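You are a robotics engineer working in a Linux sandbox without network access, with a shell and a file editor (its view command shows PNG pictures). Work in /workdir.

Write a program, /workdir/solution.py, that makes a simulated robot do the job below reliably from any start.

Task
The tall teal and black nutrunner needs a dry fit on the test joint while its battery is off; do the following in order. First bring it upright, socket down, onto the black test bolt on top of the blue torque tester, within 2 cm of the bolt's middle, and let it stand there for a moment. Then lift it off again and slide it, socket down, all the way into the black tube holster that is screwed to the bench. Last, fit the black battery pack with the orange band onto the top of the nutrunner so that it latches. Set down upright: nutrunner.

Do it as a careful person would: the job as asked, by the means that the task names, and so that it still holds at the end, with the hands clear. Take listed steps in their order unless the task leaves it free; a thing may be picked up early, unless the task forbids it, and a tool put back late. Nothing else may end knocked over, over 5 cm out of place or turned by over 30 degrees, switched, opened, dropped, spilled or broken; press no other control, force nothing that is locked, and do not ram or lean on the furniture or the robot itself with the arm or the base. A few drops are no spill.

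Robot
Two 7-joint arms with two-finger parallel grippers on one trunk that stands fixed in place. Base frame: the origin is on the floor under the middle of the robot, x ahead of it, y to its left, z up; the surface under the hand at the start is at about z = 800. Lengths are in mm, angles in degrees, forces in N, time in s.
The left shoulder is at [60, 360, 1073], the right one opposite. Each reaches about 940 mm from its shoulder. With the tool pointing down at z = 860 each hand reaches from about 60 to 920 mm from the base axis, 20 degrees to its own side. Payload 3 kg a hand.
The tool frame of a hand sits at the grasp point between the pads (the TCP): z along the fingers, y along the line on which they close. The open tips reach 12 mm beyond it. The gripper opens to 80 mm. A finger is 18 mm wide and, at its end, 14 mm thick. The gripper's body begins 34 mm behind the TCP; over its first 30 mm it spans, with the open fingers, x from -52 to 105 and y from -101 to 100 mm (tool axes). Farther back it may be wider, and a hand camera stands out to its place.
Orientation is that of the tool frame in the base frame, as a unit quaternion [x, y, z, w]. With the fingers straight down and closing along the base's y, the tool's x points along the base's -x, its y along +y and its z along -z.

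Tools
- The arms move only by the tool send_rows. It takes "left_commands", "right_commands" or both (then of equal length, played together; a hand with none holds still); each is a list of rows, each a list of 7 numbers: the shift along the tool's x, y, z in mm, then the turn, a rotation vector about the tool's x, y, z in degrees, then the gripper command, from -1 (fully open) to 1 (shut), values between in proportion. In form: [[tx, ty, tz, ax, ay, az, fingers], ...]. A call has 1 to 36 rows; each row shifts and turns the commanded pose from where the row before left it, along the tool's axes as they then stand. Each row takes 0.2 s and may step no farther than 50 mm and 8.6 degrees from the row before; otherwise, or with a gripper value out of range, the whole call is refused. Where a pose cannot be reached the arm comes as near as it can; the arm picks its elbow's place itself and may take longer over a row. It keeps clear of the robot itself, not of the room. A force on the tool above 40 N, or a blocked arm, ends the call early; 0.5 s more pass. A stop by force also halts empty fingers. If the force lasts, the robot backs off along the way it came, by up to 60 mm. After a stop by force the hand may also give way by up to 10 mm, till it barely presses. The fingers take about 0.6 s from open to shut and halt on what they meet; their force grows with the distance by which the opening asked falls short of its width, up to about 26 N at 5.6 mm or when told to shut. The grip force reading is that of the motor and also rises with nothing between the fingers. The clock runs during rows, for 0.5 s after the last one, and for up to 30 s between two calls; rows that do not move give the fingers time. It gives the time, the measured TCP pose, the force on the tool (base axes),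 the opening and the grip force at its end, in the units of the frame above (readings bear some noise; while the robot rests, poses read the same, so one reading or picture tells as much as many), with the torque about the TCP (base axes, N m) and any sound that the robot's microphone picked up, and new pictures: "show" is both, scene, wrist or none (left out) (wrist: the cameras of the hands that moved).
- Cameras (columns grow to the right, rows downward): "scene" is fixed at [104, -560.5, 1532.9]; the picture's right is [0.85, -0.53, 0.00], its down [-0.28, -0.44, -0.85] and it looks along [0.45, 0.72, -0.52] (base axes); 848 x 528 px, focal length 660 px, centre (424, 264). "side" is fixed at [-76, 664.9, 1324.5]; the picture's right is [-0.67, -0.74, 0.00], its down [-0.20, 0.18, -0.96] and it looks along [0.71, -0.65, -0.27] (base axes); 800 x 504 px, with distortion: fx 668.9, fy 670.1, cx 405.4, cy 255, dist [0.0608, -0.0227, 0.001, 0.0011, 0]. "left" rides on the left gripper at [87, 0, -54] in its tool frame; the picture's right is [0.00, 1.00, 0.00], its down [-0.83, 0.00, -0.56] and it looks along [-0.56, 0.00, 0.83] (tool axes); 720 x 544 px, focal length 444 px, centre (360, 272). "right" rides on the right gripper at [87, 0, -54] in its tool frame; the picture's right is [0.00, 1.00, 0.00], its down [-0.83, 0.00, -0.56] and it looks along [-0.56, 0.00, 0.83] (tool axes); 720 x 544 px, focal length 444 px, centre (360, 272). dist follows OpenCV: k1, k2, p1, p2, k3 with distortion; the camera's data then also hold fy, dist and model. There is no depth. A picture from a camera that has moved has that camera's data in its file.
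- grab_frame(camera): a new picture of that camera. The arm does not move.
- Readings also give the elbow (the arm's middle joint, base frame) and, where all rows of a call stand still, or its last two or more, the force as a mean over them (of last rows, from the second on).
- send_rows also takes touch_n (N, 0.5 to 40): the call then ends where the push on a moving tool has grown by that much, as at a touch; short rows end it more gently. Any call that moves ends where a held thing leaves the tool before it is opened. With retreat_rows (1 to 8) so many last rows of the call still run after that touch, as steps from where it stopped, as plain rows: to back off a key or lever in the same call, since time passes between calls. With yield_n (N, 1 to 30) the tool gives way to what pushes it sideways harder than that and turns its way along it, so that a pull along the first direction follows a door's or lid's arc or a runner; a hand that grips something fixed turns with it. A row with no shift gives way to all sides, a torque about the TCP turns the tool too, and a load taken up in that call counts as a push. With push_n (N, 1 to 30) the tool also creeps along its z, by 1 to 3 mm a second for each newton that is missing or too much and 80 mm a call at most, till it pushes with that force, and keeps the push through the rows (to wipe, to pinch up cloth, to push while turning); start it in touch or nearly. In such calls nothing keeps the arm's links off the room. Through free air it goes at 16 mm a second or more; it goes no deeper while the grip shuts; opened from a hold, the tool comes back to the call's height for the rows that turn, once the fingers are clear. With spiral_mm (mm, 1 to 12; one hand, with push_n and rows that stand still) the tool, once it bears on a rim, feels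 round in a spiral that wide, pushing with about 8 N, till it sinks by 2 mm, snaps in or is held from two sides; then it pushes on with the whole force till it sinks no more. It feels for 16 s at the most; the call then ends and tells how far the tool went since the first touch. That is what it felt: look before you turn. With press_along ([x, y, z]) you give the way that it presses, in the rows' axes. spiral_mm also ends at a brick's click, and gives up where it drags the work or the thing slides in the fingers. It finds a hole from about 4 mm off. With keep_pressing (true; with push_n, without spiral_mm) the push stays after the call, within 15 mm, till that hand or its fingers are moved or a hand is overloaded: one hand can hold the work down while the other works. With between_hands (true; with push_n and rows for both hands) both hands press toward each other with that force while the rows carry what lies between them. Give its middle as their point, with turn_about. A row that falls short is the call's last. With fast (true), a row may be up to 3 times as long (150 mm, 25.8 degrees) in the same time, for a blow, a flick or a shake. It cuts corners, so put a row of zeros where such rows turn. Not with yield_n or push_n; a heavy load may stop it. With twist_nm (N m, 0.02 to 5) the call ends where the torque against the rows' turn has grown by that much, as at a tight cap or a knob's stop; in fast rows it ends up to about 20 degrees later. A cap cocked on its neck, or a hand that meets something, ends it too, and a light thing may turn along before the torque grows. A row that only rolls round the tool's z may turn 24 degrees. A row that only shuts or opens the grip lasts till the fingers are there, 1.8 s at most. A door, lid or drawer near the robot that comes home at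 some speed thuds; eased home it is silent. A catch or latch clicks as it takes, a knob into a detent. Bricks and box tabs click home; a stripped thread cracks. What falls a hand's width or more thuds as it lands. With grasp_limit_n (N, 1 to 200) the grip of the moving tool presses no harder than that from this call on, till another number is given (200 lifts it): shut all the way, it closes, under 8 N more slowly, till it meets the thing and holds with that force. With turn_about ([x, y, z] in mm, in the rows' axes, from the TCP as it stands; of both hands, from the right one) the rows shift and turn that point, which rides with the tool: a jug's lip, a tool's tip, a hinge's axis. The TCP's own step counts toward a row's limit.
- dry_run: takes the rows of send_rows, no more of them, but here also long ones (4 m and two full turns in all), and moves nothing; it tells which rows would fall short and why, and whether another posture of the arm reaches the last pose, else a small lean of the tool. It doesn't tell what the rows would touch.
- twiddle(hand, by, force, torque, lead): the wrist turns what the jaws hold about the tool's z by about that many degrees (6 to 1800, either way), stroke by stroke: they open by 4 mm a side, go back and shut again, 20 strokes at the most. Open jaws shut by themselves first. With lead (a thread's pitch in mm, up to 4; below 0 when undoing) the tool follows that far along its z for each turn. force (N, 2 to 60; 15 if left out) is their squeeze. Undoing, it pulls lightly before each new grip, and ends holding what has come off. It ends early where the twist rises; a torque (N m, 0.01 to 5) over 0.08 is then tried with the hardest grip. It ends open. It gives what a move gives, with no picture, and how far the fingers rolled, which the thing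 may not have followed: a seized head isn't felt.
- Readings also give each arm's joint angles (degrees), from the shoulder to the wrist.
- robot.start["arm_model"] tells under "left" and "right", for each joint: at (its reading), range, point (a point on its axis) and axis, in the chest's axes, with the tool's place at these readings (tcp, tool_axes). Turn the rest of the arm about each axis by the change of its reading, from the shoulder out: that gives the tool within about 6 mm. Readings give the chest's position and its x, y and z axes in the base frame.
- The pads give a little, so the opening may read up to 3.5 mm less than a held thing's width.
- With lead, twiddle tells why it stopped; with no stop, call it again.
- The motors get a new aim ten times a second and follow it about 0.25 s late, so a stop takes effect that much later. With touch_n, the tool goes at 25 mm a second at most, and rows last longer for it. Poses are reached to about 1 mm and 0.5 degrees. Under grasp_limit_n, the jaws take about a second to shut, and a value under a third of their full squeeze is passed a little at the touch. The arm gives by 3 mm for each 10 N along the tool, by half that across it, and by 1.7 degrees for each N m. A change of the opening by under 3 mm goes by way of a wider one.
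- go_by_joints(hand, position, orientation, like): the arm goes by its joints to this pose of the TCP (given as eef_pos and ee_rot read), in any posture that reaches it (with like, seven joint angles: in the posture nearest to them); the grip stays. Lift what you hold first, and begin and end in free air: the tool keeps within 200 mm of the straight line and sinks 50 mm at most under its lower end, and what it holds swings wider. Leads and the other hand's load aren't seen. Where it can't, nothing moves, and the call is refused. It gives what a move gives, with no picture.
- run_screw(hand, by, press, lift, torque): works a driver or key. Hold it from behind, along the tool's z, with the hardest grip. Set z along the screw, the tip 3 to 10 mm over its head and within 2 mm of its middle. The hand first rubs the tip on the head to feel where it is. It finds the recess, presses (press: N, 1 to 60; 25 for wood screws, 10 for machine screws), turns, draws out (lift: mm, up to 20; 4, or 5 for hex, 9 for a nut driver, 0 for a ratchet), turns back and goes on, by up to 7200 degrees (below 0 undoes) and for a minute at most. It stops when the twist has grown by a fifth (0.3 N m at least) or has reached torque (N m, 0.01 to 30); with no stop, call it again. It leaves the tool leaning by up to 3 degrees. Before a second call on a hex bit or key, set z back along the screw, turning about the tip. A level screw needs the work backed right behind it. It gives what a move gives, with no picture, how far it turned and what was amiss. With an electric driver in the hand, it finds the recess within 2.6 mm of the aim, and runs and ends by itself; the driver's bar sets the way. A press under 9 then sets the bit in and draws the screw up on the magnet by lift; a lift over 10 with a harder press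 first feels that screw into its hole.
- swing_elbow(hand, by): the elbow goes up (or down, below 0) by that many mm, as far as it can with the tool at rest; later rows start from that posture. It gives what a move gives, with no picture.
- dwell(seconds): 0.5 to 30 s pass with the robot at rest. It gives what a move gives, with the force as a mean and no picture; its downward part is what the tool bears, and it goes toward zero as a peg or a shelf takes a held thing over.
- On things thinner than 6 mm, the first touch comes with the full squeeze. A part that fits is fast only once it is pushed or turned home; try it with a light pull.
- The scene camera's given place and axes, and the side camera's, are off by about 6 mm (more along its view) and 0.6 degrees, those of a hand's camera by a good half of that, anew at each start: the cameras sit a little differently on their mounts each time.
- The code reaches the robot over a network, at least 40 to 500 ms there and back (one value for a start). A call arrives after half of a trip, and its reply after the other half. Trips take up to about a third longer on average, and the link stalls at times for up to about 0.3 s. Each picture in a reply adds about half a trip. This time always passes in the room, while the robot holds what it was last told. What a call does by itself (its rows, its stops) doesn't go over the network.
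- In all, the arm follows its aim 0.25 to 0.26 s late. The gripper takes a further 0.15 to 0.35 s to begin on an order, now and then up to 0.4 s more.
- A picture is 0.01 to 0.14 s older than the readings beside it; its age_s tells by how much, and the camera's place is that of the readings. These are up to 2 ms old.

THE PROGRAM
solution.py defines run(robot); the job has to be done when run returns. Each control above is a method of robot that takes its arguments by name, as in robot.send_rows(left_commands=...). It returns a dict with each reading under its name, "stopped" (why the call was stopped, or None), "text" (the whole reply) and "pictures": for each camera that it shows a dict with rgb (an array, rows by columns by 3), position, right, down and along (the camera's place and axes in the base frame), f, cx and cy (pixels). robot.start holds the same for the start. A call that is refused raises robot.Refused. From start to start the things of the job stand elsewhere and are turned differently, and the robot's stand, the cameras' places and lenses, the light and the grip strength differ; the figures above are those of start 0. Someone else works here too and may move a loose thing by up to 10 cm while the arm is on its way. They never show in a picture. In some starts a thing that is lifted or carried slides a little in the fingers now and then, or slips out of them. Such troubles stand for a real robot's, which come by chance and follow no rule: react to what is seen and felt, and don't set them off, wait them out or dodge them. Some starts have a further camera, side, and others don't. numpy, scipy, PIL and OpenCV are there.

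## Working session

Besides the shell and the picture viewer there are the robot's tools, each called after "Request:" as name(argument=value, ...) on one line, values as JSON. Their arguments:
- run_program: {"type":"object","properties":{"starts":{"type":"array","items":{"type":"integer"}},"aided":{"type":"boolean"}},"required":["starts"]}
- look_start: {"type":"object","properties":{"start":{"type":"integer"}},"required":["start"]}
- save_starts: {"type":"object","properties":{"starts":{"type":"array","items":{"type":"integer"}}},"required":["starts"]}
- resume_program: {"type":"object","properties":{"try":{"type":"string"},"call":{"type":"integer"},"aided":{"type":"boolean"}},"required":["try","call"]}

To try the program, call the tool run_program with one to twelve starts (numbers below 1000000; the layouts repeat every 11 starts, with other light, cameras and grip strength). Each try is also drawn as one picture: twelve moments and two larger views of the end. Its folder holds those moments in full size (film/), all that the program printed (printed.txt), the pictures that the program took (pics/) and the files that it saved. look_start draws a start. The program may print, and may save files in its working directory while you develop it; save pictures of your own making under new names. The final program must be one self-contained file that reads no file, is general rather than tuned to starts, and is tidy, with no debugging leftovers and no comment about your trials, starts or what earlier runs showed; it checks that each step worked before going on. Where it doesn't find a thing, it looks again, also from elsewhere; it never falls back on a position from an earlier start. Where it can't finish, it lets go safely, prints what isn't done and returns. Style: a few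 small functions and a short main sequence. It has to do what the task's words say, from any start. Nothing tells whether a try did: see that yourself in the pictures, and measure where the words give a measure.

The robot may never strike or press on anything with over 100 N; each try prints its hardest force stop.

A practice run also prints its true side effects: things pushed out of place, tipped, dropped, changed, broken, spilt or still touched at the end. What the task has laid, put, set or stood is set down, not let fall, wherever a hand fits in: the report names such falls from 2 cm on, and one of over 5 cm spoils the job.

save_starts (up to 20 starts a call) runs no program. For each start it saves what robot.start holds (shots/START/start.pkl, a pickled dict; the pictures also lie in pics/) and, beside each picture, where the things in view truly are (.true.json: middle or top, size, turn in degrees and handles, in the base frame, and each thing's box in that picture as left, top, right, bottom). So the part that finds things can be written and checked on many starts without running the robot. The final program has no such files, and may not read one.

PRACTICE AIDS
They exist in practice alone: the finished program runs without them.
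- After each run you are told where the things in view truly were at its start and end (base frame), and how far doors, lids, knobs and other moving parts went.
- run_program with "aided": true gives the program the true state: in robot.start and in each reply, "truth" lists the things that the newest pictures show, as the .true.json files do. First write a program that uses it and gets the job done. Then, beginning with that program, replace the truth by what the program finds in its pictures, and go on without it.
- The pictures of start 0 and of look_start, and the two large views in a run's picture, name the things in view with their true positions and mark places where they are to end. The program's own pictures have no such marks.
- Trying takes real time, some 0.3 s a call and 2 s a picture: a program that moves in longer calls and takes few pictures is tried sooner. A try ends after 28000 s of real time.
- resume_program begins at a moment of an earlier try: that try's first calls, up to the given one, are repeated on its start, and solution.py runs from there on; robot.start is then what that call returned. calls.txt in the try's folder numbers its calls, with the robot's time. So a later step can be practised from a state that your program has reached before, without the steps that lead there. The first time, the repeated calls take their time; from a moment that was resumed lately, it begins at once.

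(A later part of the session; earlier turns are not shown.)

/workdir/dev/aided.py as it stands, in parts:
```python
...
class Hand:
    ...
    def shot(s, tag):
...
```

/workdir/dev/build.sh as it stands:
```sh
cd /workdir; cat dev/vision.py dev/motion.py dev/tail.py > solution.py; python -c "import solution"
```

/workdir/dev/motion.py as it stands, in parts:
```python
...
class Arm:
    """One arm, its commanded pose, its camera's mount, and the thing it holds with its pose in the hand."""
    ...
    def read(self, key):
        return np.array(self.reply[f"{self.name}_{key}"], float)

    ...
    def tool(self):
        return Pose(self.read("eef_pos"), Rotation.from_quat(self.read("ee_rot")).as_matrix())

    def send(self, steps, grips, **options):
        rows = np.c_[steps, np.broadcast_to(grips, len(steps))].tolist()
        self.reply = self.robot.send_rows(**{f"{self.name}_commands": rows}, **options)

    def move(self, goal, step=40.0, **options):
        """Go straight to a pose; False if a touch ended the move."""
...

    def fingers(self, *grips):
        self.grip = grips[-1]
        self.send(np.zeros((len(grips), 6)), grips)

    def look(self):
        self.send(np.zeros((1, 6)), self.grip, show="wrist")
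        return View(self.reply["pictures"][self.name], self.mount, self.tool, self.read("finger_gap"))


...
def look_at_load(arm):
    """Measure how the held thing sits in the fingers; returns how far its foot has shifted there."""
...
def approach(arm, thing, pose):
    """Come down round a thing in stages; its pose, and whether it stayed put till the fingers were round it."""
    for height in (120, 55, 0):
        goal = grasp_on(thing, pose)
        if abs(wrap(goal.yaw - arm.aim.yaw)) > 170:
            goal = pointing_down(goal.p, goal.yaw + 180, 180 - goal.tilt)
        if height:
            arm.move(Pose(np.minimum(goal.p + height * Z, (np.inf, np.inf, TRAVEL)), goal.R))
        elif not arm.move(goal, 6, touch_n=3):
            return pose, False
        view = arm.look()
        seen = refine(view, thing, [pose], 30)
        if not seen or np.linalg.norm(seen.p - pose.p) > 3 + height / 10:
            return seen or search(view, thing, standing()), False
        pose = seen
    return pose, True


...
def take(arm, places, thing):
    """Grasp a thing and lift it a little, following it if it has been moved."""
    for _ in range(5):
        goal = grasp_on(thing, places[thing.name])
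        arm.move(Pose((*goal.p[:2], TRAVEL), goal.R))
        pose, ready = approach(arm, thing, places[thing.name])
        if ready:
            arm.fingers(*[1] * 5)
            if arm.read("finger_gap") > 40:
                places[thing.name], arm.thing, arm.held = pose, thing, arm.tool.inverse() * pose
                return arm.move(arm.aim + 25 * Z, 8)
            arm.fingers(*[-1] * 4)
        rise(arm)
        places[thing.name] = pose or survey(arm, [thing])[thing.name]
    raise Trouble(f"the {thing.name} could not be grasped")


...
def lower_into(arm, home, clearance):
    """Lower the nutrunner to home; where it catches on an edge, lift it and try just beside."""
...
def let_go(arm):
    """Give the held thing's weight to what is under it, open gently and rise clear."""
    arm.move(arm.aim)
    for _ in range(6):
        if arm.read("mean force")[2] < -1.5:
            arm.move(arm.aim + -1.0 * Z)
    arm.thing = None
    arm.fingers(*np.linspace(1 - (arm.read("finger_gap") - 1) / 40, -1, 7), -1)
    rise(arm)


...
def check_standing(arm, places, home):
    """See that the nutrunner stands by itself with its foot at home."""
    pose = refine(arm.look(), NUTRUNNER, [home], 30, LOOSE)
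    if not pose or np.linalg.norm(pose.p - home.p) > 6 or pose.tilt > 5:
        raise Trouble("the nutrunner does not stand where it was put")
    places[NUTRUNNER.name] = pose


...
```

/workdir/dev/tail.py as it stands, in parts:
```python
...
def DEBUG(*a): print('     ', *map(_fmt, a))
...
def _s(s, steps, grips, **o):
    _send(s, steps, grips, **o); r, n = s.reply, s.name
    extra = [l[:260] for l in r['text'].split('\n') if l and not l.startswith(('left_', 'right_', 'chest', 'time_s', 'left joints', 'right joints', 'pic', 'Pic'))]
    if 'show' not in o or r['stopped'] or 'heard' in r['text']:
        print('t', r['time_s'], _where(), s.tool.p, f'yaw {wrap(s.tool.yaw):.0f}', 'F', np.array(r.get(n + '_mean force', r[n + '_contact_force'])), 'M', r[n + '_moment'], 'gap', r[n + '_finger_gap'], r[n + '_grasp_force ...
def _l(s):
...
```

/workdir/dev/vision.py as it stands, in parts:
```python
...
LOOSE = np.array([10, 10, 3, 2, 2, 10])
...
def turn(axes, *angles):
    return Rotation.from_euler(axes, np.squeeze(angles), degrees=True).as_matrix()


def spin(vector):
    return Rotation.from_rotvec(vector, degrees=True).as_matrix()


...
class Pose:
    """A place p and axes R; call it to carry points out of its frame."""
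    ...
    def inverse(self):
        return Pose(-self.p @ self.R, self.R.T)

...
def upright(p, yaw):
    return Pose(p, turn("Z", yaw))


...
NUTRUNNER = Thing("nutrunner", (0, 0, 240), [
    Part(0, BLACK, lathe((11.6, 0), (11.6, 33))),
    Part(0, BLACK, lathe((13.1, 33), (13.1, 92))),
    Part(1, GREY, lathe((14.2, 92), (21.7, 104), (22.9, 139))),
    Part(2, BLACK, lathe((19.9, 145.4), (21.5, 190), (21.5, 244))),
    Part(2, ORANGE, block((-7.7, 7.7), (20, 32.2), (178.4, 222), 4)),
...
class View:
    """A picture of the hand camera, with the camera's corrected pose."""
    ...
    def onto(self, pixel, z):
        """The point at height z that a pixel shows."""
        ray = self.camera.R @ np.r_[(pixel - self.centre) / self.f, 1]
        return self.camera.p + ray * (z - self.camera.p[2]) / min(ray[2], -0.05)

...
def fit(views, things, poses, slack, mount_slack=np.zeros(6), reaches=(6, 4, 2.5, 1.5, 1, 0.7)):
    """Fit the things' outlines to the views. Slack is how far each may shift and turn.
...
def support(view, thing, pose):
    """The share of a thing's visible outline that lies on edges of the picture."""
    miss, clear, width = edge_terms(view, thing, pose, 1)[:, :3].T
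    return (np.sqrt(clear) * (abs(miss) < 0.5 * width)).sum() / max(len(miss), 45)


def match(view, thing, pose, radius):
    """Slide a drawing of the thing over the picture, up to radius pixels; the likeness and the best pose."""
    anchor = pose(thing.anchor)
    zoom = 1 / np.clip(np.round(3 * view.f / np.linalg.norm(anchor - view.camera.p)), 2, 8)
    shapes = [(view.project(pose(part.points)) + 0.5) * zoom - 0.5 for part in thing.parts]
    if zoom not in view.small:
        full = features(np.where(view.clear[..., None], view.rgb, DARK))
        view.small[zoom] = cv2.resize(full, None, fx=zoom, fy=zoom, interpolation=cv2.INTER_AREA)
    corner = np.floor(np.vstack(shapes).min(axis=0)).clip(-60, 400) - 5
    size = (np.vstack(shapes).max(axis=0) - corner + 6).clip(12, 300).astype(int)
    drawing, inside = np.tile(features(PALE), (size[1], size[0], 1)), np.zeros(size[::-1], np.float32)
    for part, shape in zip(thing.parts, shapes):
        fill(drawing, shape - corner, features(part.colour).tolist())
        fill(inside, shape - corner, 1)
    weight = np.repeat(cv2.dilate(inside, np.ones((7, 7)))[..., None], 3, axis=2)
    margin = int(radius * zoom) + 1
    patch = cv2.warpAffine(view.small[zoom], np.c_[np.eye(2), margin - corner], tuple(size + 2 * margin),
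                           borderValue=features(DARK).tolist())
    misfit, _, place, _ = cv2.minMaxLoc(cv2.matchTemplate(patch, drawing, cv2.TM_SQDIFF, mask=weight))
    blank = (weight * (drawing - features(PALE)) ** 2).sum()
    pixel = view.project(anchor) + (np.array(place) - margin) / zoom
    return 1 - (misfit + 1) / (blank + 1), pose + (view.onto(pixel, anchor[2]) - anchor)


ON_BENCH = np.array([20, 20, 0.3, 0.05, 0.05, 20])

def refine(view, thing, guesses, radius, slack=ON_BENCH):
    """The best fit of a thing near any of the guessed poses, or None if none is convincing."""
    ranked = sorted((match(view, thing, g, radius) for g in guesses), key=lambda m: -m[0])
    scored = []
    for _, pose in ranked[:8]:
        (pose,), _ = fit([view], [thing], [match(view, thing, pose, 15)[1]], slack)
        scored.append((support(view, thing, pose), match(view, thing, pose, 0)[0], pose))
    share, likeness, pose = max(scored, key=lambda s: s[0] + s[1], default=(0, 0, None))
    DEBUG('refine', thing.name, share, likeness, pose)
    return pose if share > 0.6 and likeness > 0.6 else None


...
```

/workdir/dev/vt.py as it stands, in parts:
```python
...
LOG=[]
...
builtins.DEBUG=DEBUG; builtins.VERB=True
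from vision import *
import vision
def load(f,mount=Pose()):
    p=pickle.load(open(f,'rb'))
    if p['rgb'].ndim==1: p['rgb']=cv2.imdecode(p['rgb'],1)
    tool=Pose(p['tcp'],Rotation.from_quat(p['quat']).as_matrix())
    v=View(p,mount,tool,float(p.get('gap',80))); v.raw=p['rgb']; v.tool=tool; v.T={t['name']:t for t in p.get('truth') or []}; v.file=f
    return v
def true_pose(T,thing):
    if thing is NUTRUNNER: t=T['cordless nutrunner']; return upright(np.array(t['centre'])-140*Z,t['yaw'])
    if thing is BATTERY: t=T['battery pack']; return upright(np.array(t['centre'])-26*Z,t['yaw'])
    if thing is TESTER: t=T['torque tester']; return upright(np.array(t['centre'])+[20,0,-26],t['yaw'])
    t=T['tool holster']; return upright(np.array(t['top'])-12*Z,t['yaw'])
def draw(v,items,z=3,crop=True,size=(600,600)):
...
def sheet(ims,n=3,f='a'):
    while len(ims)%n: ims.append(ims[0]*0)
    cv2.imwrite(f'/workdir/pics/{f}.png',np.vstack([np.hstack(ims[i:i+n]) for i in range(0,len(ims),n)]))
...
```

```bash
cd /workdir/dev; python - <<'E'
s=open('vt.py').read()
s=s.replace("from vision import *\nimport vision\n","exec(open('/workdir/dev/vision.py').read()+open('/workdir/dev/motion.py').read())\n")
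s=s.replace("def load(f,mount=Pose()):","def shot(run,k): return load(glob.glob(f'/workdir/runs/{run}*/shot_{k:03d}.pkl')[0])\ndef load(f,mount=None):")
s=s.replace("    v=View(p,mount,","    mount=mount or Pose(*p.get('mount',()))\n    v=View(p,mount,")
s=s.replace("v.file=f","v.file=f; v.where=p.get('where'); v.held=Pose(*p['held']) if p.get('held') else None")
open('vt.py','w').write(s)
E
cat > t2.py <<'E'
from vt import *
ims=[]
for r,k in [('015_start0',5),('015_start3',5),('015_start3',13),('015_start3',12)]:
    v=shot(r,k); refine(v,NUTRUNNER,[true_pose(v.T,NUTRUNNER)],30); ims.append(draw(v,[(NUTRUNNER,LOG[-1][-1])],crop=False,size=(900,680)))
sheet(ims,2)
E
python t2.py
```

```text
   refine nutrunner 0.75 0.59 [418.25 139.72 800.51] yaw -103.6 tilt 0.1
   refine nutrunner 0.81 0.74 [488.87  30.09 800.5 ] yaw 113.4 tilt 0.0
   refine nutrunner 0.86 0.45 [749.31  75.15 855.79] yaw 157.3 tilt 0.0
   refine nutrunner 0.79 0.63 [750.13  75.83 866.34] yaw 156.7 tilt 0.0
```

View /workdir/pics/a.png

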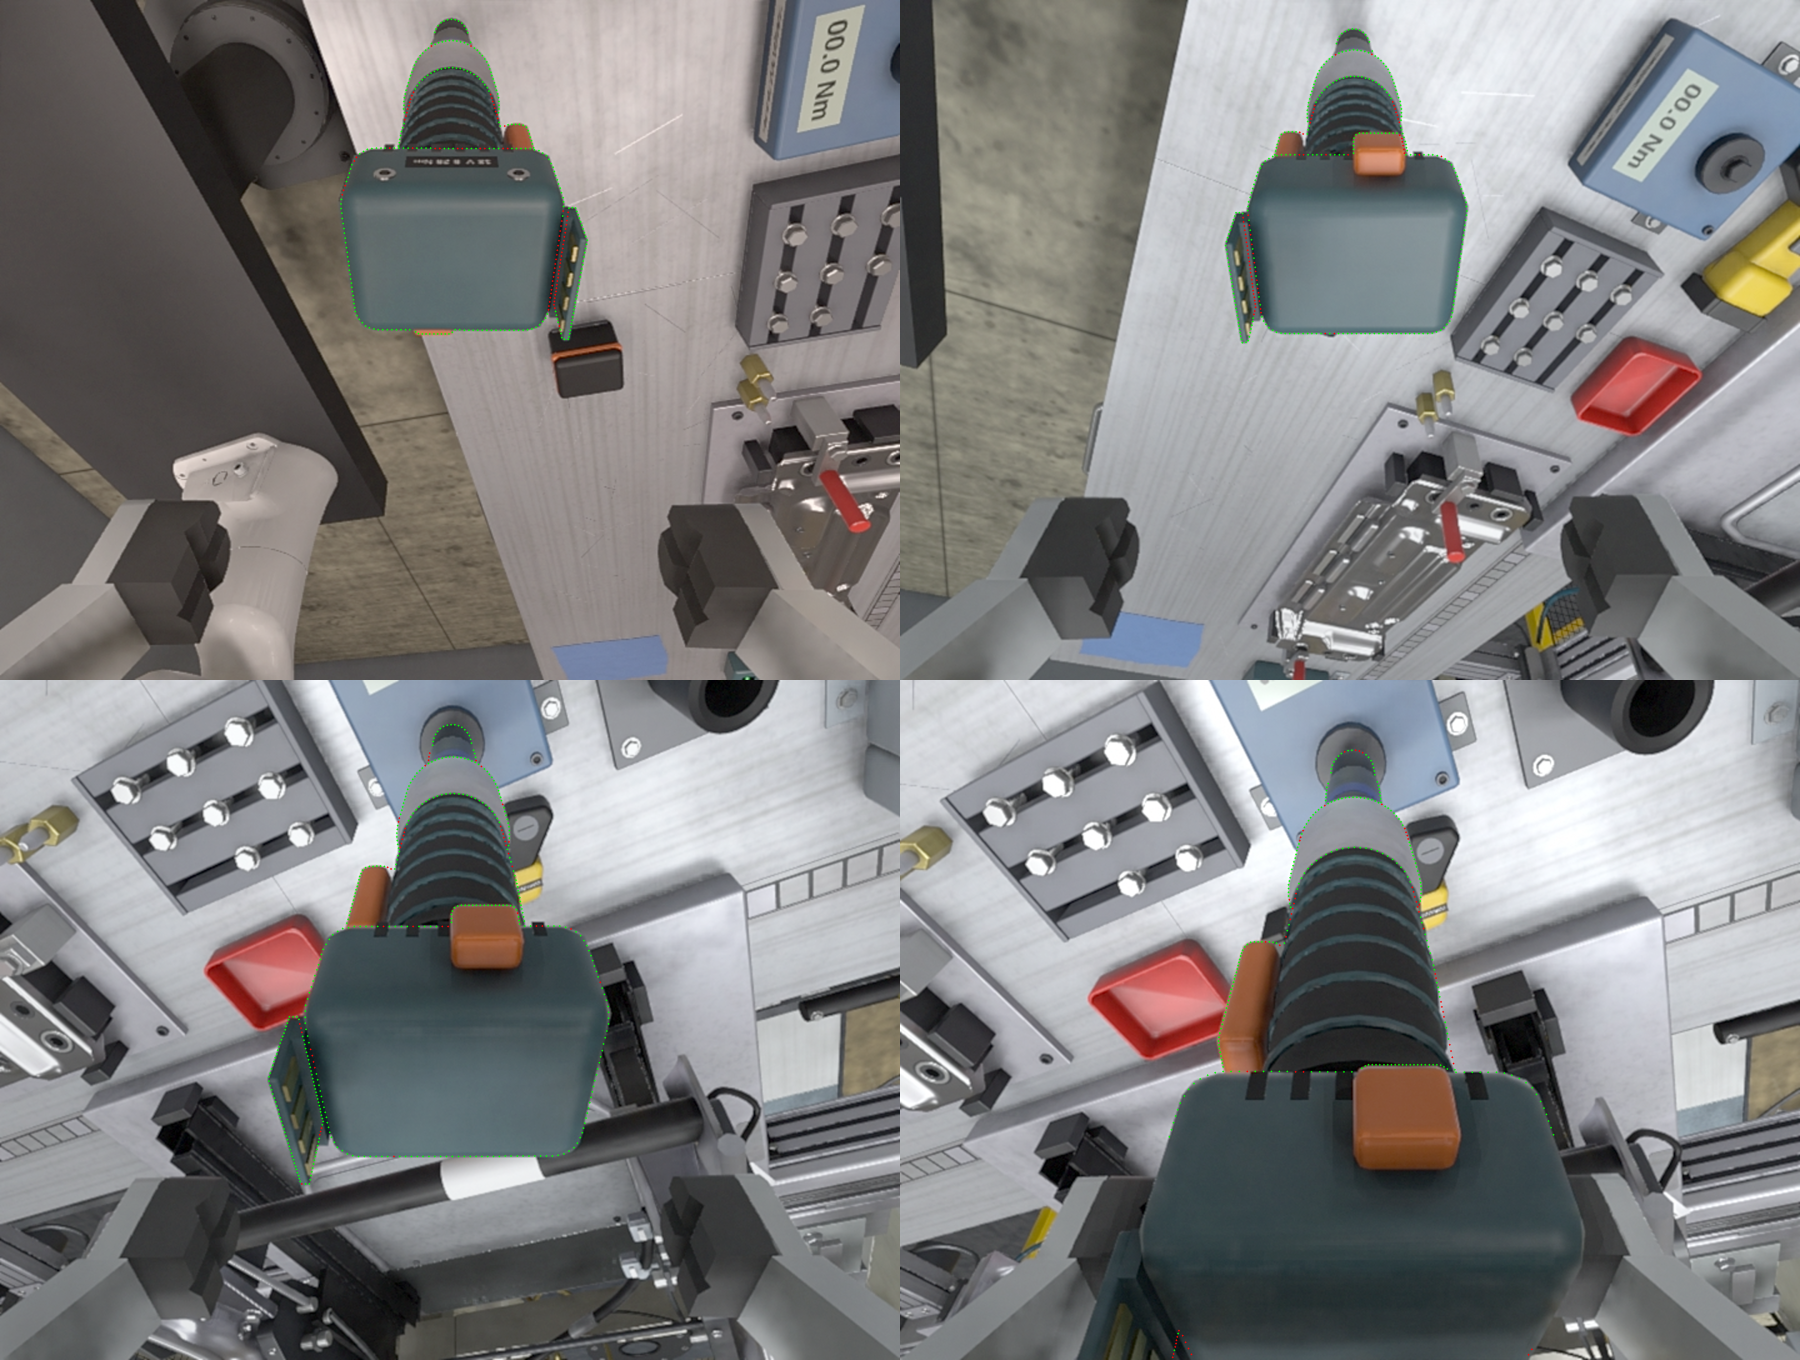

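```bash
cd /workdir/dev; python - <<'E'
s=open('vision.py').read()
s=s.replace("weight = np.repeat(cv2.dilate(inside, np.ones((7, 7)))[..., None], 3, axis=2)","weight = np.dstack([cv2.dilate(inside, np.ones((7, 7))) if radius else inside] * 3)")
a=s.index('def refine')
s=s[:a]+'''def best_fit(view, thing, guesses, slack):
    """The best fit of a thing from any of the guessed poses, or None if none is convincing."""
    fits = [fit([view], [thing], [guess], slack)[0][0] for guess in guesses]
    scored = [(support(view, thing, pose), match(view, thing, pose, 0)[0], pose) for pose in fits]
    share, likeness, pose = max(scored, key=lambda s: s[0] + s[1], default=(0, 0, None))
    DEBUG('fit', thing.name, share, likeness, pose)
    return pose if share > 0.6 and likeness > 0.55 else None


def refind(view, thing, pose, slack=ON_BENCH):
    """Look for a thing close to where it should be."""
    return best_fit(view, thing, [pose, match(view, thing, pose, 30)[1]], slack)


def search(view, thing, postures, slack=ON_BENCH):
    """Look all over a picture for a thing in any of the postures."""
    matches = []
    for pixel, posture in product(product(range(45, 720, 90), range(45, 544, 90)), postures):
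        anchor = posture(thing.anchor)
        place = view.onto(pixel, anchor[2])
        if 150 < place[0] < 950 and abs(place[1]) < 750:
            matches.append(match(view, thing, posture + (place - anchor), 48))
    matches.sort(key=lambda m: -m[0])
    return best_fit(view, thing, [match(view, thing, pose, 15)[1] for _, pose in matches[:8]], slack)
'''
import re
s=re.sub(r'PROBES = .*','PROBES = [0.5 * k ** 0.5 * np.array([np.cos(2.4 * k), np.sin(2.4 * k)]) for k in (0, *range(28))]',s)
open('vision.py','w').write(s)
s=open('motion.py').read()
s=s.replace("refine(view, thing, [pose], 30)","refind(view, thing, pose)").replace("refine(arm.look(), NUTRUNNER, [home], 30, LOOSE)","refind(arm.look(), NUTRUNNER, home, LOOSE)")
open('motion.py','w').write(s)
s=open('tail.py').read()
s=s.replace("'STOP=' + repr(r['stopped']) if r['stopped'] else '', ","'STOP' if r['stopped'] else '', ").replace("l[:260] for l","l.replace('the force on the tool changed by as much as was asked; the commanded pose now lies on the row\\'s line, as far along as the tool got', 'touch')[:400] for l")
open('tail.py','w').write(s)
E
sh build.sh
```

```text
(no output)
```

Request:
run_program(starts=[0,3], aided=true)

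```text
start 0: the program ran to its end; ended at 97 s after 32 calls; force stops 0; side effects: none; picture: runs/017_start0/film.png
truly, at the start (base frame, mm): cordless nutrunner middle [418.0, 140.0, 940.0], turned -103.0 degrees; torque tester middle [680.0, 75.0, 826.0], turned -90.0 degrees; tool holster top [720.0, 220.0, 812.0], turned -90.0 degrees; direction switch middle [405.0, 113.0, 1062.0], slid to 0.0 (shut 0.0, open 12.0); nutrunner trigger middle [444.0, 134.0, 1000.0], slid to -0.0 (shut 0.0, open 6.0); pallet switch middle [675.0, 405.0, 882.0], turned to 0.0 degrees (shut 0.0, open 90.0)
truly, at the end (base frame, mm): cordless nutrunner middle [789.0, -51.0, 860.0], turned 47.0 degrees; torque tester middle [680.0, 75.0, 826.0], turned -90.0 degrees; tool holster top [720.0, 220.0, 812.0], turned -90.0 degrees; test bolt middle [700.0, 75.0, 856.0], turned to 0.0 degrees (shut 0.0, open 790.0); nutrunner trigger middle [831.0, -92.0, 890.0], slid to -0.0 (shut 0.0, open 6.0); scanner trigger middle [819.0, 59.0, 834.0], slid to -0.0 (shut 0.0, open 4.0); flange bolt middle [715.0, -45.0, 826.0], turned 48.0 degrees; flange bolt middle [680.0, -45.0, 826.0], turned -21.0 degrees; flange bolt middle [645.0, -45.0, 826.0], turned -90.0 degrees; barcode scanner middle [808.0, 51.0, 821.0], turned -86.0 degrees; flange bolt middle [715.0, -90.0, 826.0], turned 71.0 degrees; flange bolt middle [680.0, -90.0, 826.0], turned 2.0 degrees; flange bolt middle [645.0, -90.0, 826.0], turned -67.0 degrees; bolt tray middle [680.0, -90.0, 818.0], turned -90.0 degrees; flange bolt middle [680.0, -135.0, 826.0], turned 25.0 degrees; flange bolt middle [645.0, -135.0, 826.0], turned -44.0 degrees
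truly, parts that move: direction switch slides from 0 (shut) to 12 (open) mm: 0 at the start, 0 to 0.1 on the way, 0.1 at the end; nutrunner trigger slides from 0 (shut) to 6 (open) mm: -0 at the start, -0 to -0 on the way, -0 at the end; pallet switch turns from 0 (shut) to 90 (open) degrees: 0 at the start, 0 to 0 on the way, 0 at the end; test bolt turns from 0 (shut) to 790 (open) degrees: 0 at the start, 0 to 0 on the way, 0 at the end; emergency stop button slides from 0 (shut) to 8 (open) mm: 0 at the start, 0 to 0 on the way, 0 at the end; scanner trigger slides from 0 (shut) to 4 (open) mm: -0 at the start, -0 to -0 on the way, -0 at the end; slide switch turns from 0 (shut) to 90 (open) degrees: 0 at the start, 0 to 0 on the way, 0 at the end; reset button slides from 0 (shut) to 4 (open) mm: -0 at the start, -0 to -0 on the way, -0 at the end
                                                                                                                                                                                                                                                                                                                                                                                                                                                                                                                                                                                                                                                                                                                                                                                                                                                                                                                                                                                                                                                                                                                                                                                                                                                                                                                                                                                                                                                                                                                                                                                             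                                                                                                                                                                                                                                                                                                                                                                                                                                                                                                                                                                                                                                                                                                                                                                                                                                                                                                                                        CRASH Trouble('the nutrunner does not stand where it was put')

start 3: the program ran to its end; ended at 178 s after 76 calls; force stops 0; side effects: none; picture: runs/017_start3/film.png
truly, at the start (base frame, mm): cordless nutrunner middle [489.0, 30.0, 940.0], turned 113.0 degrees; torque tester middle [730.0, 75.0, 826.0], turned -90.0 degrees; tool holster top [770.0, 220.0, 812.0], turned -90.0 degrees; direction switch middle [483.0, 59.0, 1062.0], slid to 0.0 (shut 0.0, open 12.0); nutrunner trigger middle [464.0, 19.0, 1000.0], slid to -0.0 (shut 0.0, open 6.0); pallet switch middle [725.0, 405.0, 882.0], turned to 0.0 degrees (shut 0.0, open 90.0); slide switch middle [725.0, 495.0, 882.0], turned to 0.0 degrees (shut 0.0, open 90.0); emergency stop button middle [820.0, 390.0, 898.0], slid to 0.0 (shut 0.0, open 8.0)
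truly, at the end (base frame, mm): cordless nutrunner middle [771.0, 221.0, 957.0], turned -101.0 degrees; torque tester middle [730.0, 75.0, 826.0], turned -90.0 degrees; tool holster top [770.0, 220.0, 812.0], turned -90.0 degrees; direction switch middle [761.0, 194.0, 1079.0], slid to 0.1 (shut 0.0, open 12.0); battery pack middle [577.0, -76.0, 826.0], turned -128.0 degrees; flange bolt middle [695.0, -45.0, 826.0], turned -90.0 degrees; nutrunner trigger middle [798.0, 217.0, 1017.0], slid to -0.0 (shut 0.0, open 6.0); flange bolt middle [695.0, -90.0, 826.0], turned -67.0 degrees; test bolt middle [750.0, 75.0, 856.0], turned to 0.0 degrees (shut 0.0, open 790.0); flange bolt middle [730.0, -45.0, 826.0], turned -21.0 degrees; flange bolt middle [730.0, -90.0, 826.0], turned 2.0 degrees; flange bolt middle [695.0, -135.0, 826.0], turned -44.0 degrees; flange bolt middle [765.0, -45.0, 826.0], turned 48.0 degrees; flange bolt middle [730.0, -135.0, 826.0], turned 25.0 degrees; bolt tray middle [730.0, -90.0, 818.0], turned -90.0 degrees; flange bolt middle [765.0, -90.0, 826.0], turned 71.0 degrees
truly, parts that move: direction switch slides from 0 (shut) to 12 (open) mm: 0 at the start, 0 to 0.1 on the way, 0.1 at the end; nutrunner trigger slides from 0 (shut) to 6 (open) mm: -0 at the start, -0 to -0 on the way, -0 at the end; pallet switch turns from 0 (shut) to 90 (open) degrees: 0 at the start, 0 to 0 on the way, 0 at the end; slide switch turns from 0 (shut) to 90 (open) degrees: 0 at the start, 0 to 0 on the way, 0 at the end; emergency stop button slides from 0 (shut) to 8 (open) mm: 0 at the start, 0 to 0 on the way, 0 at the end; test bolt turns from 0 (shut) to 790 (open) degrees: 0 at the start, 0 to 0 on the way, 0 at the end; scanner trigger slides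 from 0 (shut) to 4 (open) mm: -0 at the start, -0 to -0 on the way, -0 at the end; reset button slides from 0 (shut) to 4 (open) mm: -0 at the start, -0 to -0 on the way, -0 at the end
                                                                                                                                                                                                                                                                                                                                                                                                                                                                                                                                                                                                                                                                                                                                                                                                                                                                                                                                                                                                                                                                                                                                                                                                                                                                                                                                                                                                                                                                                                                                                                                                                                                                                                                                                                                                                                                                                                                                                                                                                                                                                                                                                                                                                                                                                                      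                                                                                                                                                                                                                                      CRASH Trouble('the battery slipped out of the fingers')
```

```bash
cd /workdir; cut -c1-300 runs/017_start0/printed.txt | sed -n 24,46p;  cut -c1-400 runs/017_start3/printed.txt | sed -n 56,125p
```

```text
      fit nutrunner 0.83 0.76 [418.3 140.2 801.2] yaw -103.3 tilt 0.1
t 64.8 dry_fit/take/fingers [ 419.3  138.5 1067.4] yaw -104 F [ 0.2 -0.1 -0. ] M [0.0, 0.02, -0.07] gap 65.6 26.1  
t 67.1 dry_fit/take/move [ 419.8  139.5 1092.2] yaw -104 F [ 0.  -0.1 -8.4] M [-0.03, -0.01, 0.01] gap 65.6 26.3  
t 69.5 dry_fit/rise/move [ 420.2  140.1 1171. ] yaw -104 F [-0.1  0.1 -8.4] M [-0.04, 0.0, 0.01] gap 65.6 26.2  
   LOOK 8 t 70.6 dry_fit/look_at_load | cor [419.0, 141.0, 1043.0] -103.0 0
      load 0.89 1 [419.2 141.6 904.6] yaw -103.3 tilt 0.1 [ 28.4  -2.4 264.7]
t 75.9 dry_fit/lower_into/bring/carry/move [ 701.7   75.7 1142.4] yaw -24 F [ 0.1  0.  -8.4] M [-0.02, 0.03, 0.0] gap 65.6 26.1  
   LOOK 9 t 76.9 dry_fit/lower_into/bring/look_at_load | cor [700.0, 74.0, 1015.0] -24.0 0
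      load 0.80 15 [700.6  74.2 876.3] yaw -23.8 tilt 0.2 [ 27.8  -2.9 264.4]
t 79.2 dry_fit/lower_into/bring/carry/move [ 701.8   75.8 1142.3] yaw -24 F [-0.  -0.  -8.5] M [0.02, 0.01, -0.03] gap 65.6 25.8  
t 82.0 dry_fit/lower_into/carry/move [ 702.8   76.2 1122.2] yaw -24 F [ 0.1 -0.8 -8.5] M [0.02, -0.04, -0.01] gap 65.6 25.9 STOP ['stopped in row 10 (left hand): touch']
      probe [ 0.8 -0.7  0.5]
t 83.5 dry_fit/let_go/move [ 702.8   76.1 1122.5] yaw -24 F [-0.2 -0.  -8.4] M [-0.05, 0.06, -0.01] gap 65.6 25.7  
t 85.2 dry_fit/let_go/move [ 702.9   76.  1122.2] yaw -24 F [-0.5 -0.1 -4.5] M [0.01, 0.05, 0.01] gap 65.6 25.3  
t 86.7 dry_fit/let_go/move [ 702.    76.7 1122.1] yaw -24 F [ 0.4 -0.3 -1.1] M [-0.05, -0.05, 0.02] gap 65.6 25.6  
t 90.1 dry_fit/let_go/fingers [ 702.1   76.9 1122.5] yaw -24 F [-0.1 -0.1 -1.7] M [0.0, 0.05, 0.0] gap 77.6 0.1  
t 92.3 dry_fit/let_go/rise/move [ 702.2   76.5 1170.2] yaw -24 F [-0.2 -0.5 -0. ] M [0.02, 0.04, 0.01] gap 77.6 0.0  
   LOOK 10 t 97.0 dry_fit/check_standing | cor [789.0, -51.0, 860.0] 47.0 87
      fit nutrunner 0.22 0.15 [705.2  77.2 856.5] yaw -30.0 tilt 1.3
Traceback (most recent call last):
  File "solution.py", line 615, in run
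    try: _run(robot)
         ~~~~^^^^^^^
t 105.3 holster/take/approach/move [ 749.7   73.5 1120.7] yaw -23 F [-0.3 -0.1 -0.2] M [-0.02, 0.01, 0.02] gap 79.8 0.0  
   LOOK 14 t 106.0 holster/take/approach | cor [750.0, 75.0, 995.0] 158.0 0
      fit nutrunner 0.86 0.83 [750.2  74.8 854.4] yaw 157.3 tilt 0.1
t 108.2 holster/take/fingers [ 749.7   73.5 1120.7] yaw -23 F [0.  0.  0.1] M [-0.04, 0.01, 0.02] gap 65.4 30.0  
t 110.4 holster/take/move [ 750.6   72.2 1145. ] yaw -23 F [ 0.2 -0.2 -8.5] M [-0.03, 0.01, 0.02] gap 65.4 29.9  
t 111.9 holster/rise/move [ 750.8   73.1 1168. ] yaw -23 F [-0.1 -0.1 -8.2] M [0.02, -0.01, -0.03] gap 65.4 29.7  
   LOOK 15 t 112.7 holster/look_at_load | cor [751.0, 75.0, 1042.0] 158.0 0
      load 0.88 1 [751.4  74.1 901.5] yaw 157.2 tilt 0.1 [ 28.   1. 265.]
t 118.2 holster/lower_into/bring/carry/move [ 771.   220.2 1172.5] yaw 79 F [ 0.1  0.  -8.5] M [-0.03, -0.03, 0.01] gap 65.4 29.8  
   LOOK 16 t 119.0 holster/lower_into/bring/look_at_load | cor [769.0, 220.0, 1046.0] -101.0 0
      load 0.84 1 [769.2 219.8 905.8] yaw -101.1 tilt 0.3 [ 28.    1.4 265.3]
t 120.5 holster/lower_into/bring/carry/move [ 771.   220.2 1172.5] yaw 79 F [ 0.1 -0.3 -8.4] M [0.01, -0.03, -0.03] gap 65.4 30.0  
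t 125.6 holster/lower_into/carry/move/move [ 771.1  219.  1125.1] yaw 79 F [ 0.3  0.3 -4. ] M [0.03, -0.06, 0.0] gap 65.4 30.2  
t 127.2 holster/lower_into/carry/move/move [ 771.5  220.  1125.1] yaw 79 F [ 0.8  0.1 -4.8] M [-0.05, -0.06, -0.01] gap 65.4 30.4 STOP ['stopped in row 5 (left hand): touch']
      probe [-0.2 -0.9 43.8]
t 128.6 holster/lower_into/bring/carry/move [ 771.7  219.8 1130.4] yaw 79 F [-0.1  0.1 -8.4] M [0.0, -0.01, 0.0] gap 65.4 29.4  
   LOOK 17 t 129.4 holster/lower_into/bring/look_at_load | cor [770.0, 220.0, 1004.0] -101.0 0
      load 0.81 1 [770.  219.6 863.8] yaw -101.1 tilt 0.2 [ 27.8   1.4 265.2]
t 130.8 holster/lower_into/bring/carry/move [ 772.1  219.9 1129.6] yaw 79 F [-0.4 -0.1 -8.7] M [-0.01, -0.02, -0.04] gap 65.4 29.6  
t 135.3 holster/lower_into/carry/move [ 773.   220.  1083.7] yaw 79 F [-0.8 -0.3 -6.5] M [-0.02, 0.07, 0.03] gap 65.4 29.8 STOP ['stopped in row 19 (left hand): touch']
      probe [-0.2 -0.5  2.5]
t 136.7 holster/let_go/move [ 772.9  219.9 1083.7] yaw 79 F [-0.8 -0.2 -8.8] M [-0.17, 0.18, 0.0] gap 65.4 29.4  
t 138.1 holster/let_go/move [ 772.7  219.9 1083.7] yaw 79 F [-0.8 -0.7 -6.7] M [-0.18, 0.21, -0.02] gap 65.4 29.7  
t 139.4 holster/let_go/move [ 772.5  219.8 1083.7] yaw 79 F [-0.8 -0.4 -4. ] M [-0.14, 0.15, 0.02] gap 65.4 29.9  
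t 140.8 holster/let_go/move [ 772.3  220.  1083.4] yaw 79 F [-0.5 -0.6 -0.9] M [-0.11, 0.15, 0.0] gap 65.4 30.2  
t 144.4 holster/let_go/fingers [ 771.8  219.7 1083.8] yaw 79 F [-0.  -0.1 -1.3] M [-0.01, 0.01, -0.02] gap 77.6 0.1  
t 146.8 holster/let_go/rise/move [ 772.1  220.2 1168.5] yaw 79 F [-0.4  0.   0.4] M [0.0, 0.02, -0.02] gap 77.6 0.0  
   LOOK 18 t 147.6 holster/check_standing | cor [771.0, 221.0, 957.0] -101.0 1
      fit nutrunner 0.74 0.86 [770.2 219.2 816.5] yaw -100.8 tilt 0.9
t 152.5 fit_battery/take/move [ 531.2 -150.5 1171.2] yaw 0 F [0.1 0.3 0.4] M [-0.03, -0.04, -0.01] gap 77.6 0.1  
t 155.5 fit_battery/take/approach/move [ 533.4 -150.8  951.8] yaw 0 F [ 0.2  0.1 -0.2] M [0.0, 0.02, 0.03] gap 77.6 0.1  
   LOOK 19 t 156.2 fit_battery/take/approach | cor [771.0, 221.0, 957.0] -101.0 1 | bat [530.0, -150.0, 826.0] -90.0 0
      fit battery 0.83 0.86 [ 529.6 -150.   799.9] yaw 90.0 tilt 0.0
t 158.2 fit_battery/take/approach/move [ 530.  -150.8  886.9] yaw 0 F [ 0.1 -0.1 -0.4] M [-0.03, 0.01, 0.01] gap 77.6 0.0  
   LOOK 20 t 158.9 fit_battery/take/approach | cor [771.0, 221.0, 957.0] -101.0 1 | bat [530.0, -150.0, 826.0] -90.0 0
      fit battery 0.82 0.93 [ 529.5 -149.9  799.8] yaw 90.1 tilt 0.0
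t 163.3 fit_battery/take/approach/move [ 528.7 -150.1  831.8] yaw 0 F [0.1 0.1 0.2] M [0.01, -0.01, -0.01] gap 77.6 0.1  
   LOOK 21 t 164.1 fit_battery/take/approach | cor [771.0, 221.0, 957.0] -101.0 1 | bat [530.0, -150.0, 826.0] -90.0 0
      fit battery 0.75 0.92 [ 529.4 -150.   799.6] yaw 90.2 tilt 0.0
t 166.4 fit_battery/take/fingers [ 528.7 -150.1  831.8] yaw 0 F [-0.1  0.  -0.2] M [0.02, 0.02, 0.0] gap 50.0 30.0  
t 168.6 fit_battery/take/move [ 528.8 -150.4  856.3] yaw 0 F [ 0.1  0.1 -3.5] M [0.03, 0.0, 0.02] gap 50.0 30.2  
   LOOK 22 t 169.4 fit_battery/look_at_load | cor [771.0, 221.0, 957.0] -101.0 1 | bat [530.0, -151.0, 850.0] -90.0 0
      load 0.85 1 [ 529.8 -150.3  824.5] yaw 90.3 tilt 1.1 [-1.   0.1 31.8]
t 174.6 fit_battery/move [ 530.2 -150.7 1152.7] yaw 0 F [-0.2 -0.2 -3.4] M [-0.02, -0.02, 0.0] gap 50.0 30.1  
t 178.0 fit_battery/bring/carry/move/move [ 608.9  -23.8 1152.2] yaw -65 F [ 0.4  1.7 -0.4] M [-0.09, 0.03, 0.01] gap 0.0 23.6 STOP ['heard: thud', 'stopped in row 14 (left hand): the held thing left the tool; the commanded pose is now the measured one']
Traceback (most recent call last):
  File "solution.py", line 615, in run
    try: _run(robot)
         ~~~~^^^^^^^
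  File "solution.py", line 587, in run
    step(arm, places)
    ~~~~^^^^^^^^^^^^^
  File "solution.py", line 572, in fit_battery
    bring(arm, seat * Pose((0, -18, 22)))
    ~~~~~^^^^^^^^^^^^^^^^^^^^^^^^^^^^^^^^
  File "solution.py", line 501, in bring
    arm.carry(goal)
    ~~~~~~~~~^^^^^^
  File "solution.py", line 384, in carry
    return self.move(goal * self.held.inverse(), step, **options)
           ~~~~~~~~~^^^^^^^^^^^^^^^^^^^^^^^^^^^^^^^^^^^^^^^^^^^^^
  File "solution.py", line 367, in move
    return self.move(poses[len(poses) // 2], step, **options) and self.move(goal, step, **options)
           ~~~~~~~~~^^^^^^^^^^^^^^^^^^^^^^^^^^^^^^^^^^^^^^^^^
  File "solution.py", line 378, in move
    raise Trouble(f"the {lost.name} slipped out of the fingers")
<run_path>.Trouble: the battery slipped out of the fingers

                                                                                                                                                                                                                                                                                                                                                                                                                
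```

View /workdir/runs/017_start0/film.png

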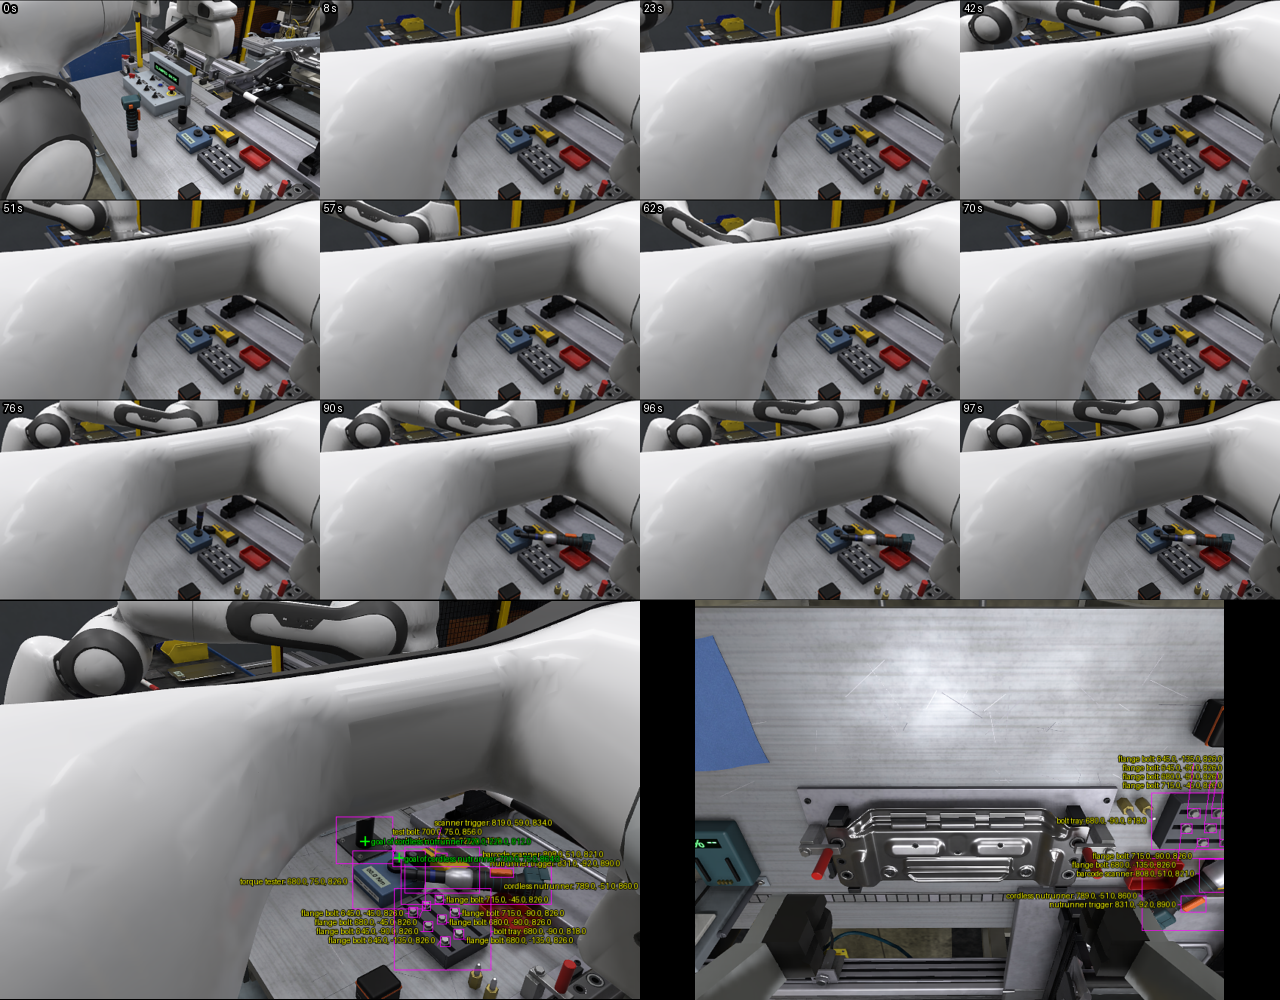

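```bash
cd /workdir; tail -9 runs/017_start0/calls.txt; cd dev; cat > x2.py <<'E'

def run(robot):
    a = Arm(robot, "left"); a.grip = 1; a.aim = a.aim + -2.2 * Z
    a.mount = Pose(*MOUNT0)
    home = upright((700, 75, 854.7), -24)
    def see(): refind(a.look(), NUTRUNNER, home, LOOSE)
    see()
    for n in (15, 8, 4, 2, 1):
        a.send(np.zeros((6, 6)), 1, grasp_limit_n=n); see()
    a.fingers(-.75); see(); see(); see()
    a.fingers(-1); see()
E
python - <<'E'
import pickle,numpy as np
p=pickle.load(open('/workdir/runs/017_start0/shot_009.pkl','rb'))
open('m0.py','w').write(f"\nMOUNT0=({p['mount'][0].tolist()},np.array({p['mount'][1].tolist()}))\n")
E
cat vision.py motion.py m0.py x2.py tail.py > ../solution.py
```

```text
24 79.2 s send_rows
25 82.0 s send_rows
26 83.5 s send_rows
27 85.2 s send_rows
28 86.7 s send_rows
29 90.1 s send_rows
30 92.3 s send_rows
31 96.0 s dwell
32 97.0 s send_rows
```

Request:
resume_program(try="017_start0", call=28, aided=true)

```text
start 0: the program ran to its end; ended at 112 s after 17 calls; force stops 0; side effects: none; picture: runs/018_start0/film.png
truly, at the start (base frame, mm): cordless nutrunner middle [418.0, 140.0, 940.0], turned -103.0 degrees; torque tester middle [680.0, 75.0, 826.0], turned -90.0 degrees; tool holster top [720.0, 220.0, 812.0], turned -90.0 degrees; direction switch middle [405.0, 113.0, 1062.0], slid to 0.0 (shut 0.0, open 12.0); nutrunner trigger middle [444.0, 134.0, 1000.0], slid to -0.0 (shut 0.0, open 6.0); pallet switch middle [675.0, 405.0, 882.0], turned to 0.0 degrees (shut 0.0, open 90.0)
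truly, at the end (base frame, mm): cordless nutrunner middle [701.0, 75.0, 995.0], turned -24.0 degrees; torque tester middle [680.0, 75.0, 826.0], turned -90.0 degrees; tool holster top [720.0, 220.0, 812.0], turned -90.0 degrees; nutrunner trigger middle [712.0, 100.0, 1055.0], slid to -0.0 (shut 0.0, open 6.0); test bolt middle [700.0, 75.0, 856.0], turned to 0.0 degrees (shut 0.0, open 790.0); scanner trigger middle [815.0, 52.0, 834.0], slid to -0.0 (shut 0.0, open 4.0); flange bolt middle [715.0, -45.0, 826.0], turned 48.0 degrees; flange bolt middle [680.0, -45.0, 826.0], turned -21.0 degrees; flange bolt middle [645.0, -45.0, 826.0], turned -90.0 degrees; barcode scanner middle [803.0, 44.0, 821.0], turned -90.0 degrees; flange bolt middle [715.0, -90.0, 826.0], turned 71.0 degrees; flange bolt middle [680.0, -90.0, 826.0], turned 2.0 degrees; flange bolt middle [645.0, -90.0, 826.0], turned -67.0 degrees; bolt tray middle [680.0, -90.0, 818.0], turned -90.0 degrees; flange bolt middle [680.0, -135.0, 826.0], turned 25.0 degrees; flange bolt middle [645.0, -135.0, 826.0], turned -44.0 degrees
truly, parts that move: direction switch slides from 0 (shut) to 12 (open) mm: 0 at the start, 0 to 0.2 on the way, 0.2 at the end; nutrunner trigger slides from 0 (shut) to 6 (open) mm: -0 at the start, -0 to -0 on the way, -0 at the end; pallet switch turns from 0 (shut) to 90 (open) degrees: 0 at the start, 0 to 0 on the way, 0 at the end; test bolt turns from 0 (shut) to 790 (open) degrees: 0 at the start, 0 to 0 on the way, 0 at the end; emergency stop button slides from 0 (shut) to 8 (open) mm: 0 at the start, 0 to 0 on the way, 0 at the end; scanner trigger slides from 0 (shut) to 4 (open) mm: -0 at the start, -0 to -0 on the way, -0 at the end; slide switch turns from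 0 (shut) to 90 (open) degrees: 0 at the start, 0 to 0 on the way, 0 at the end; reset button slides from 0 (shut) to 4 (open) mm: -0 at the start, -0 to -0 on the way, -0 at the end
                                                                                                                                                                                                                                                                                                                                                                                                                                                                                                                                                                                                                                                                                                                                                                                                                                                                                                                                                                                                                                                                                                                                                                                                                                                                                                                                                                                                                                                                                                                                                                                                                                                                                                                                                                                                                                                                                                                                                                                                                                                                                                                                                                                                                                                                                                         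                                                                                                                                                                                                                                                                                  RETURNED
```

```bash
cd /workdir; cut -c1-200 runs/018*/printed.txt
```

```text
   LOOK 0 t 87.7 see | cor [701.0, 75.0, 995.0] -24.0 0
      fit nutrunner 0.82 0.75 [700.5  74.7 856.3] yaw -23.9 tilt 0.1
t 90.0  [ 702.2   76.4 1122.3] yaw -24 F [ 0.1 -0.6 -0.1] M [-0.1, -0.09, 0.0] gap 65.7 15.9  
   LOOK 1 t 90.9 see | cor [701.0, 75.0, 995.0] -24.0 0
      fit nutrunner 0.79 0.75 [700.5  74.9 856.1] yaw -23.4 tilt 0.1
t 93.2  [ 702.2   76.4 1122.3] yaw -24 F [0.1 0.1 0.3] M [0.0, 0.02, 0.03] gap 65.7 8.3  
   LOOK 2 t 94.2 see | cor [701.0, 75.0, 995.0] -24.0 0
      fit nutrunner 0.80 0.75 [700.5  75.  856.1] yaw -23.4 tilt 0.1
t 96.4  [ 702.2   76.4 1122.3] yaw -24 F [ 0.1 -0.3  0. ] M [0.0, 0.02, -0.01] gap 65.7 5.4  
   LOOK 3 t 97.3 see | cor [701.0, 75.0, 995.0] -24.0 0
      fit nutrunner 0.80 0.75 [700.5  74.9 856.1] yaw -23.4 tilt 0.1
t 99.6  [ 702.2   76.4 1122.3] yaw -24 F [ 0.  -0.1 -0. ] M [0.07, 0.02, 0.02] gap 65.7 2.5  
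   LOOK 4 t 100.6 see | cor [701.0, 75.0, 995.0] -24.0 0
      fit nutrunner 0.80 0.75 [700.5  75.  856.1] yaw -23.5 tilt 0.1
t 102.9  [ 702.2   76.4 1122.3] yaw -24 F [ 0.4 -0.3  0.1] M [0.03, 0.0, 0.02] gap 65.7 2.6  
   LOOK 5 t 103.8 see | cor [701.0, 75.0, 995.0] -24.0 0
      fit nutrunner 0.81 0.75 [700.5  75.  856.1] yaw -23.5 tilt 0.1
t 106.2 fingers [ 702.    76.4 1122.1] yaw -24 F [ 0.2 -0.3  0.5] M [0.01, 0.0, -0.01] gap 69.5 0.0  
   LOOK 6 t 107.2 see | cor [701.0, 75.0, 995.0] -24.0 0
      fit nutrunner 0.82 0.75 [700.5  75.1 856.2] yaw -23.3 tilt 0.1
   LOOK 7 t 108.4 see | cor [701.0, 75.0, 995.0] -24.0 0
      fit nutrunner 0.81 0.75 [700.5  75.  856.1] yaw -23.3 tilt 0.1
   LOOK 8 t 109.7 see | cor [701.0, 75.0, 995.0] -24.0 0
      fit nutrunner 0.81 0.76 [700.5  75.1 856.1] yaw -23.3 tilt 0.1
t 111.3 fingers [ 702.    76.3 1122.4] yaw -24 F [ 0.  -0.1 -0.1] M [0.01, -0.03, 0.01] gap 79.7 0.0  
   LOOK 9 t 112.2 see | cor [701.0, 75.0, 995.0] -24.0 0
      fit nutrunner 0.81 0.76 [700.5  75.  856.4] yaw -23.3 tilt 0.1
                                                                                                                                                                                                        
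```

```bash
cd /workdir/dev; python - <<'E'
s=open('motion.py').read()
s=s.replace('''    def fingers(self, *grips):
        self.grip = grips[-1]
        self.send(np.zeros((len(grips), 6)), grips)
''','''    def shut(self, force=200):
        self.grip = 1
        self.send(np.zeros((5, 6)), 1, grasp_limit_n=force)

    def open(self):
        """Ease the squeeze off first, so that the pads do not flick what they held."""
        for force in (12, 5, 2):
            self.shut(force)
        self.grip, self.thing = -1, None
        self.send(np.zeros((4, 6)), max(1 - (self.read("finger_gap") + 4.5) / 40, -1))
        self.send(np.zeros((4, 6)), -1)
''')
s=s.replace("arm.fingers(*[1] * 5)","arm.shut()").replace("arm.fingers(*[-1] * 4)","arm.open()")
s=s.replace('''    arm.thing = None
    arm.fingers(*np.linspace(1 - (arm.read("finger_gap") - 1) / 40, -1, 7), -1)
''','''    arm.open()
''')
open('motion.py','w').write(s)
E
cat > x2.py <<'E'

def rise(a): pass
def run(robot):
    a = Arm(robot, "left"); a.grip = 1; a.aim = a.aim + -2.2 * Z
    a.mount = Pose(*MOUNT0)
    home = upright((699.6, 75, 856), -23.5)
    def see(): return refind(a.look(), NUTRUNNER, home, LOOSE)
    a.open()
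    for k in range(16):
        p = see()
        if not p: break
        a.shut(); a.thing, a.held = NUTRUNNER, a.tool.inverse() * p
        a.move(a.aim + 12 * Z, 6); look_at_load(a)
        tilt = 0.3 + 0.15 * k; d = turn('Z', 137 * k)[:, 0]
        print('TRY tilt', tilt, d)
        lower_into(a, Pose(home.p, spin(tilt * d) @ home.R), 10)
        let_go(a)
E
cat vision.py motion.py m0.py x2.py tail.py > ../solution.py
```

```text
(no output)
```

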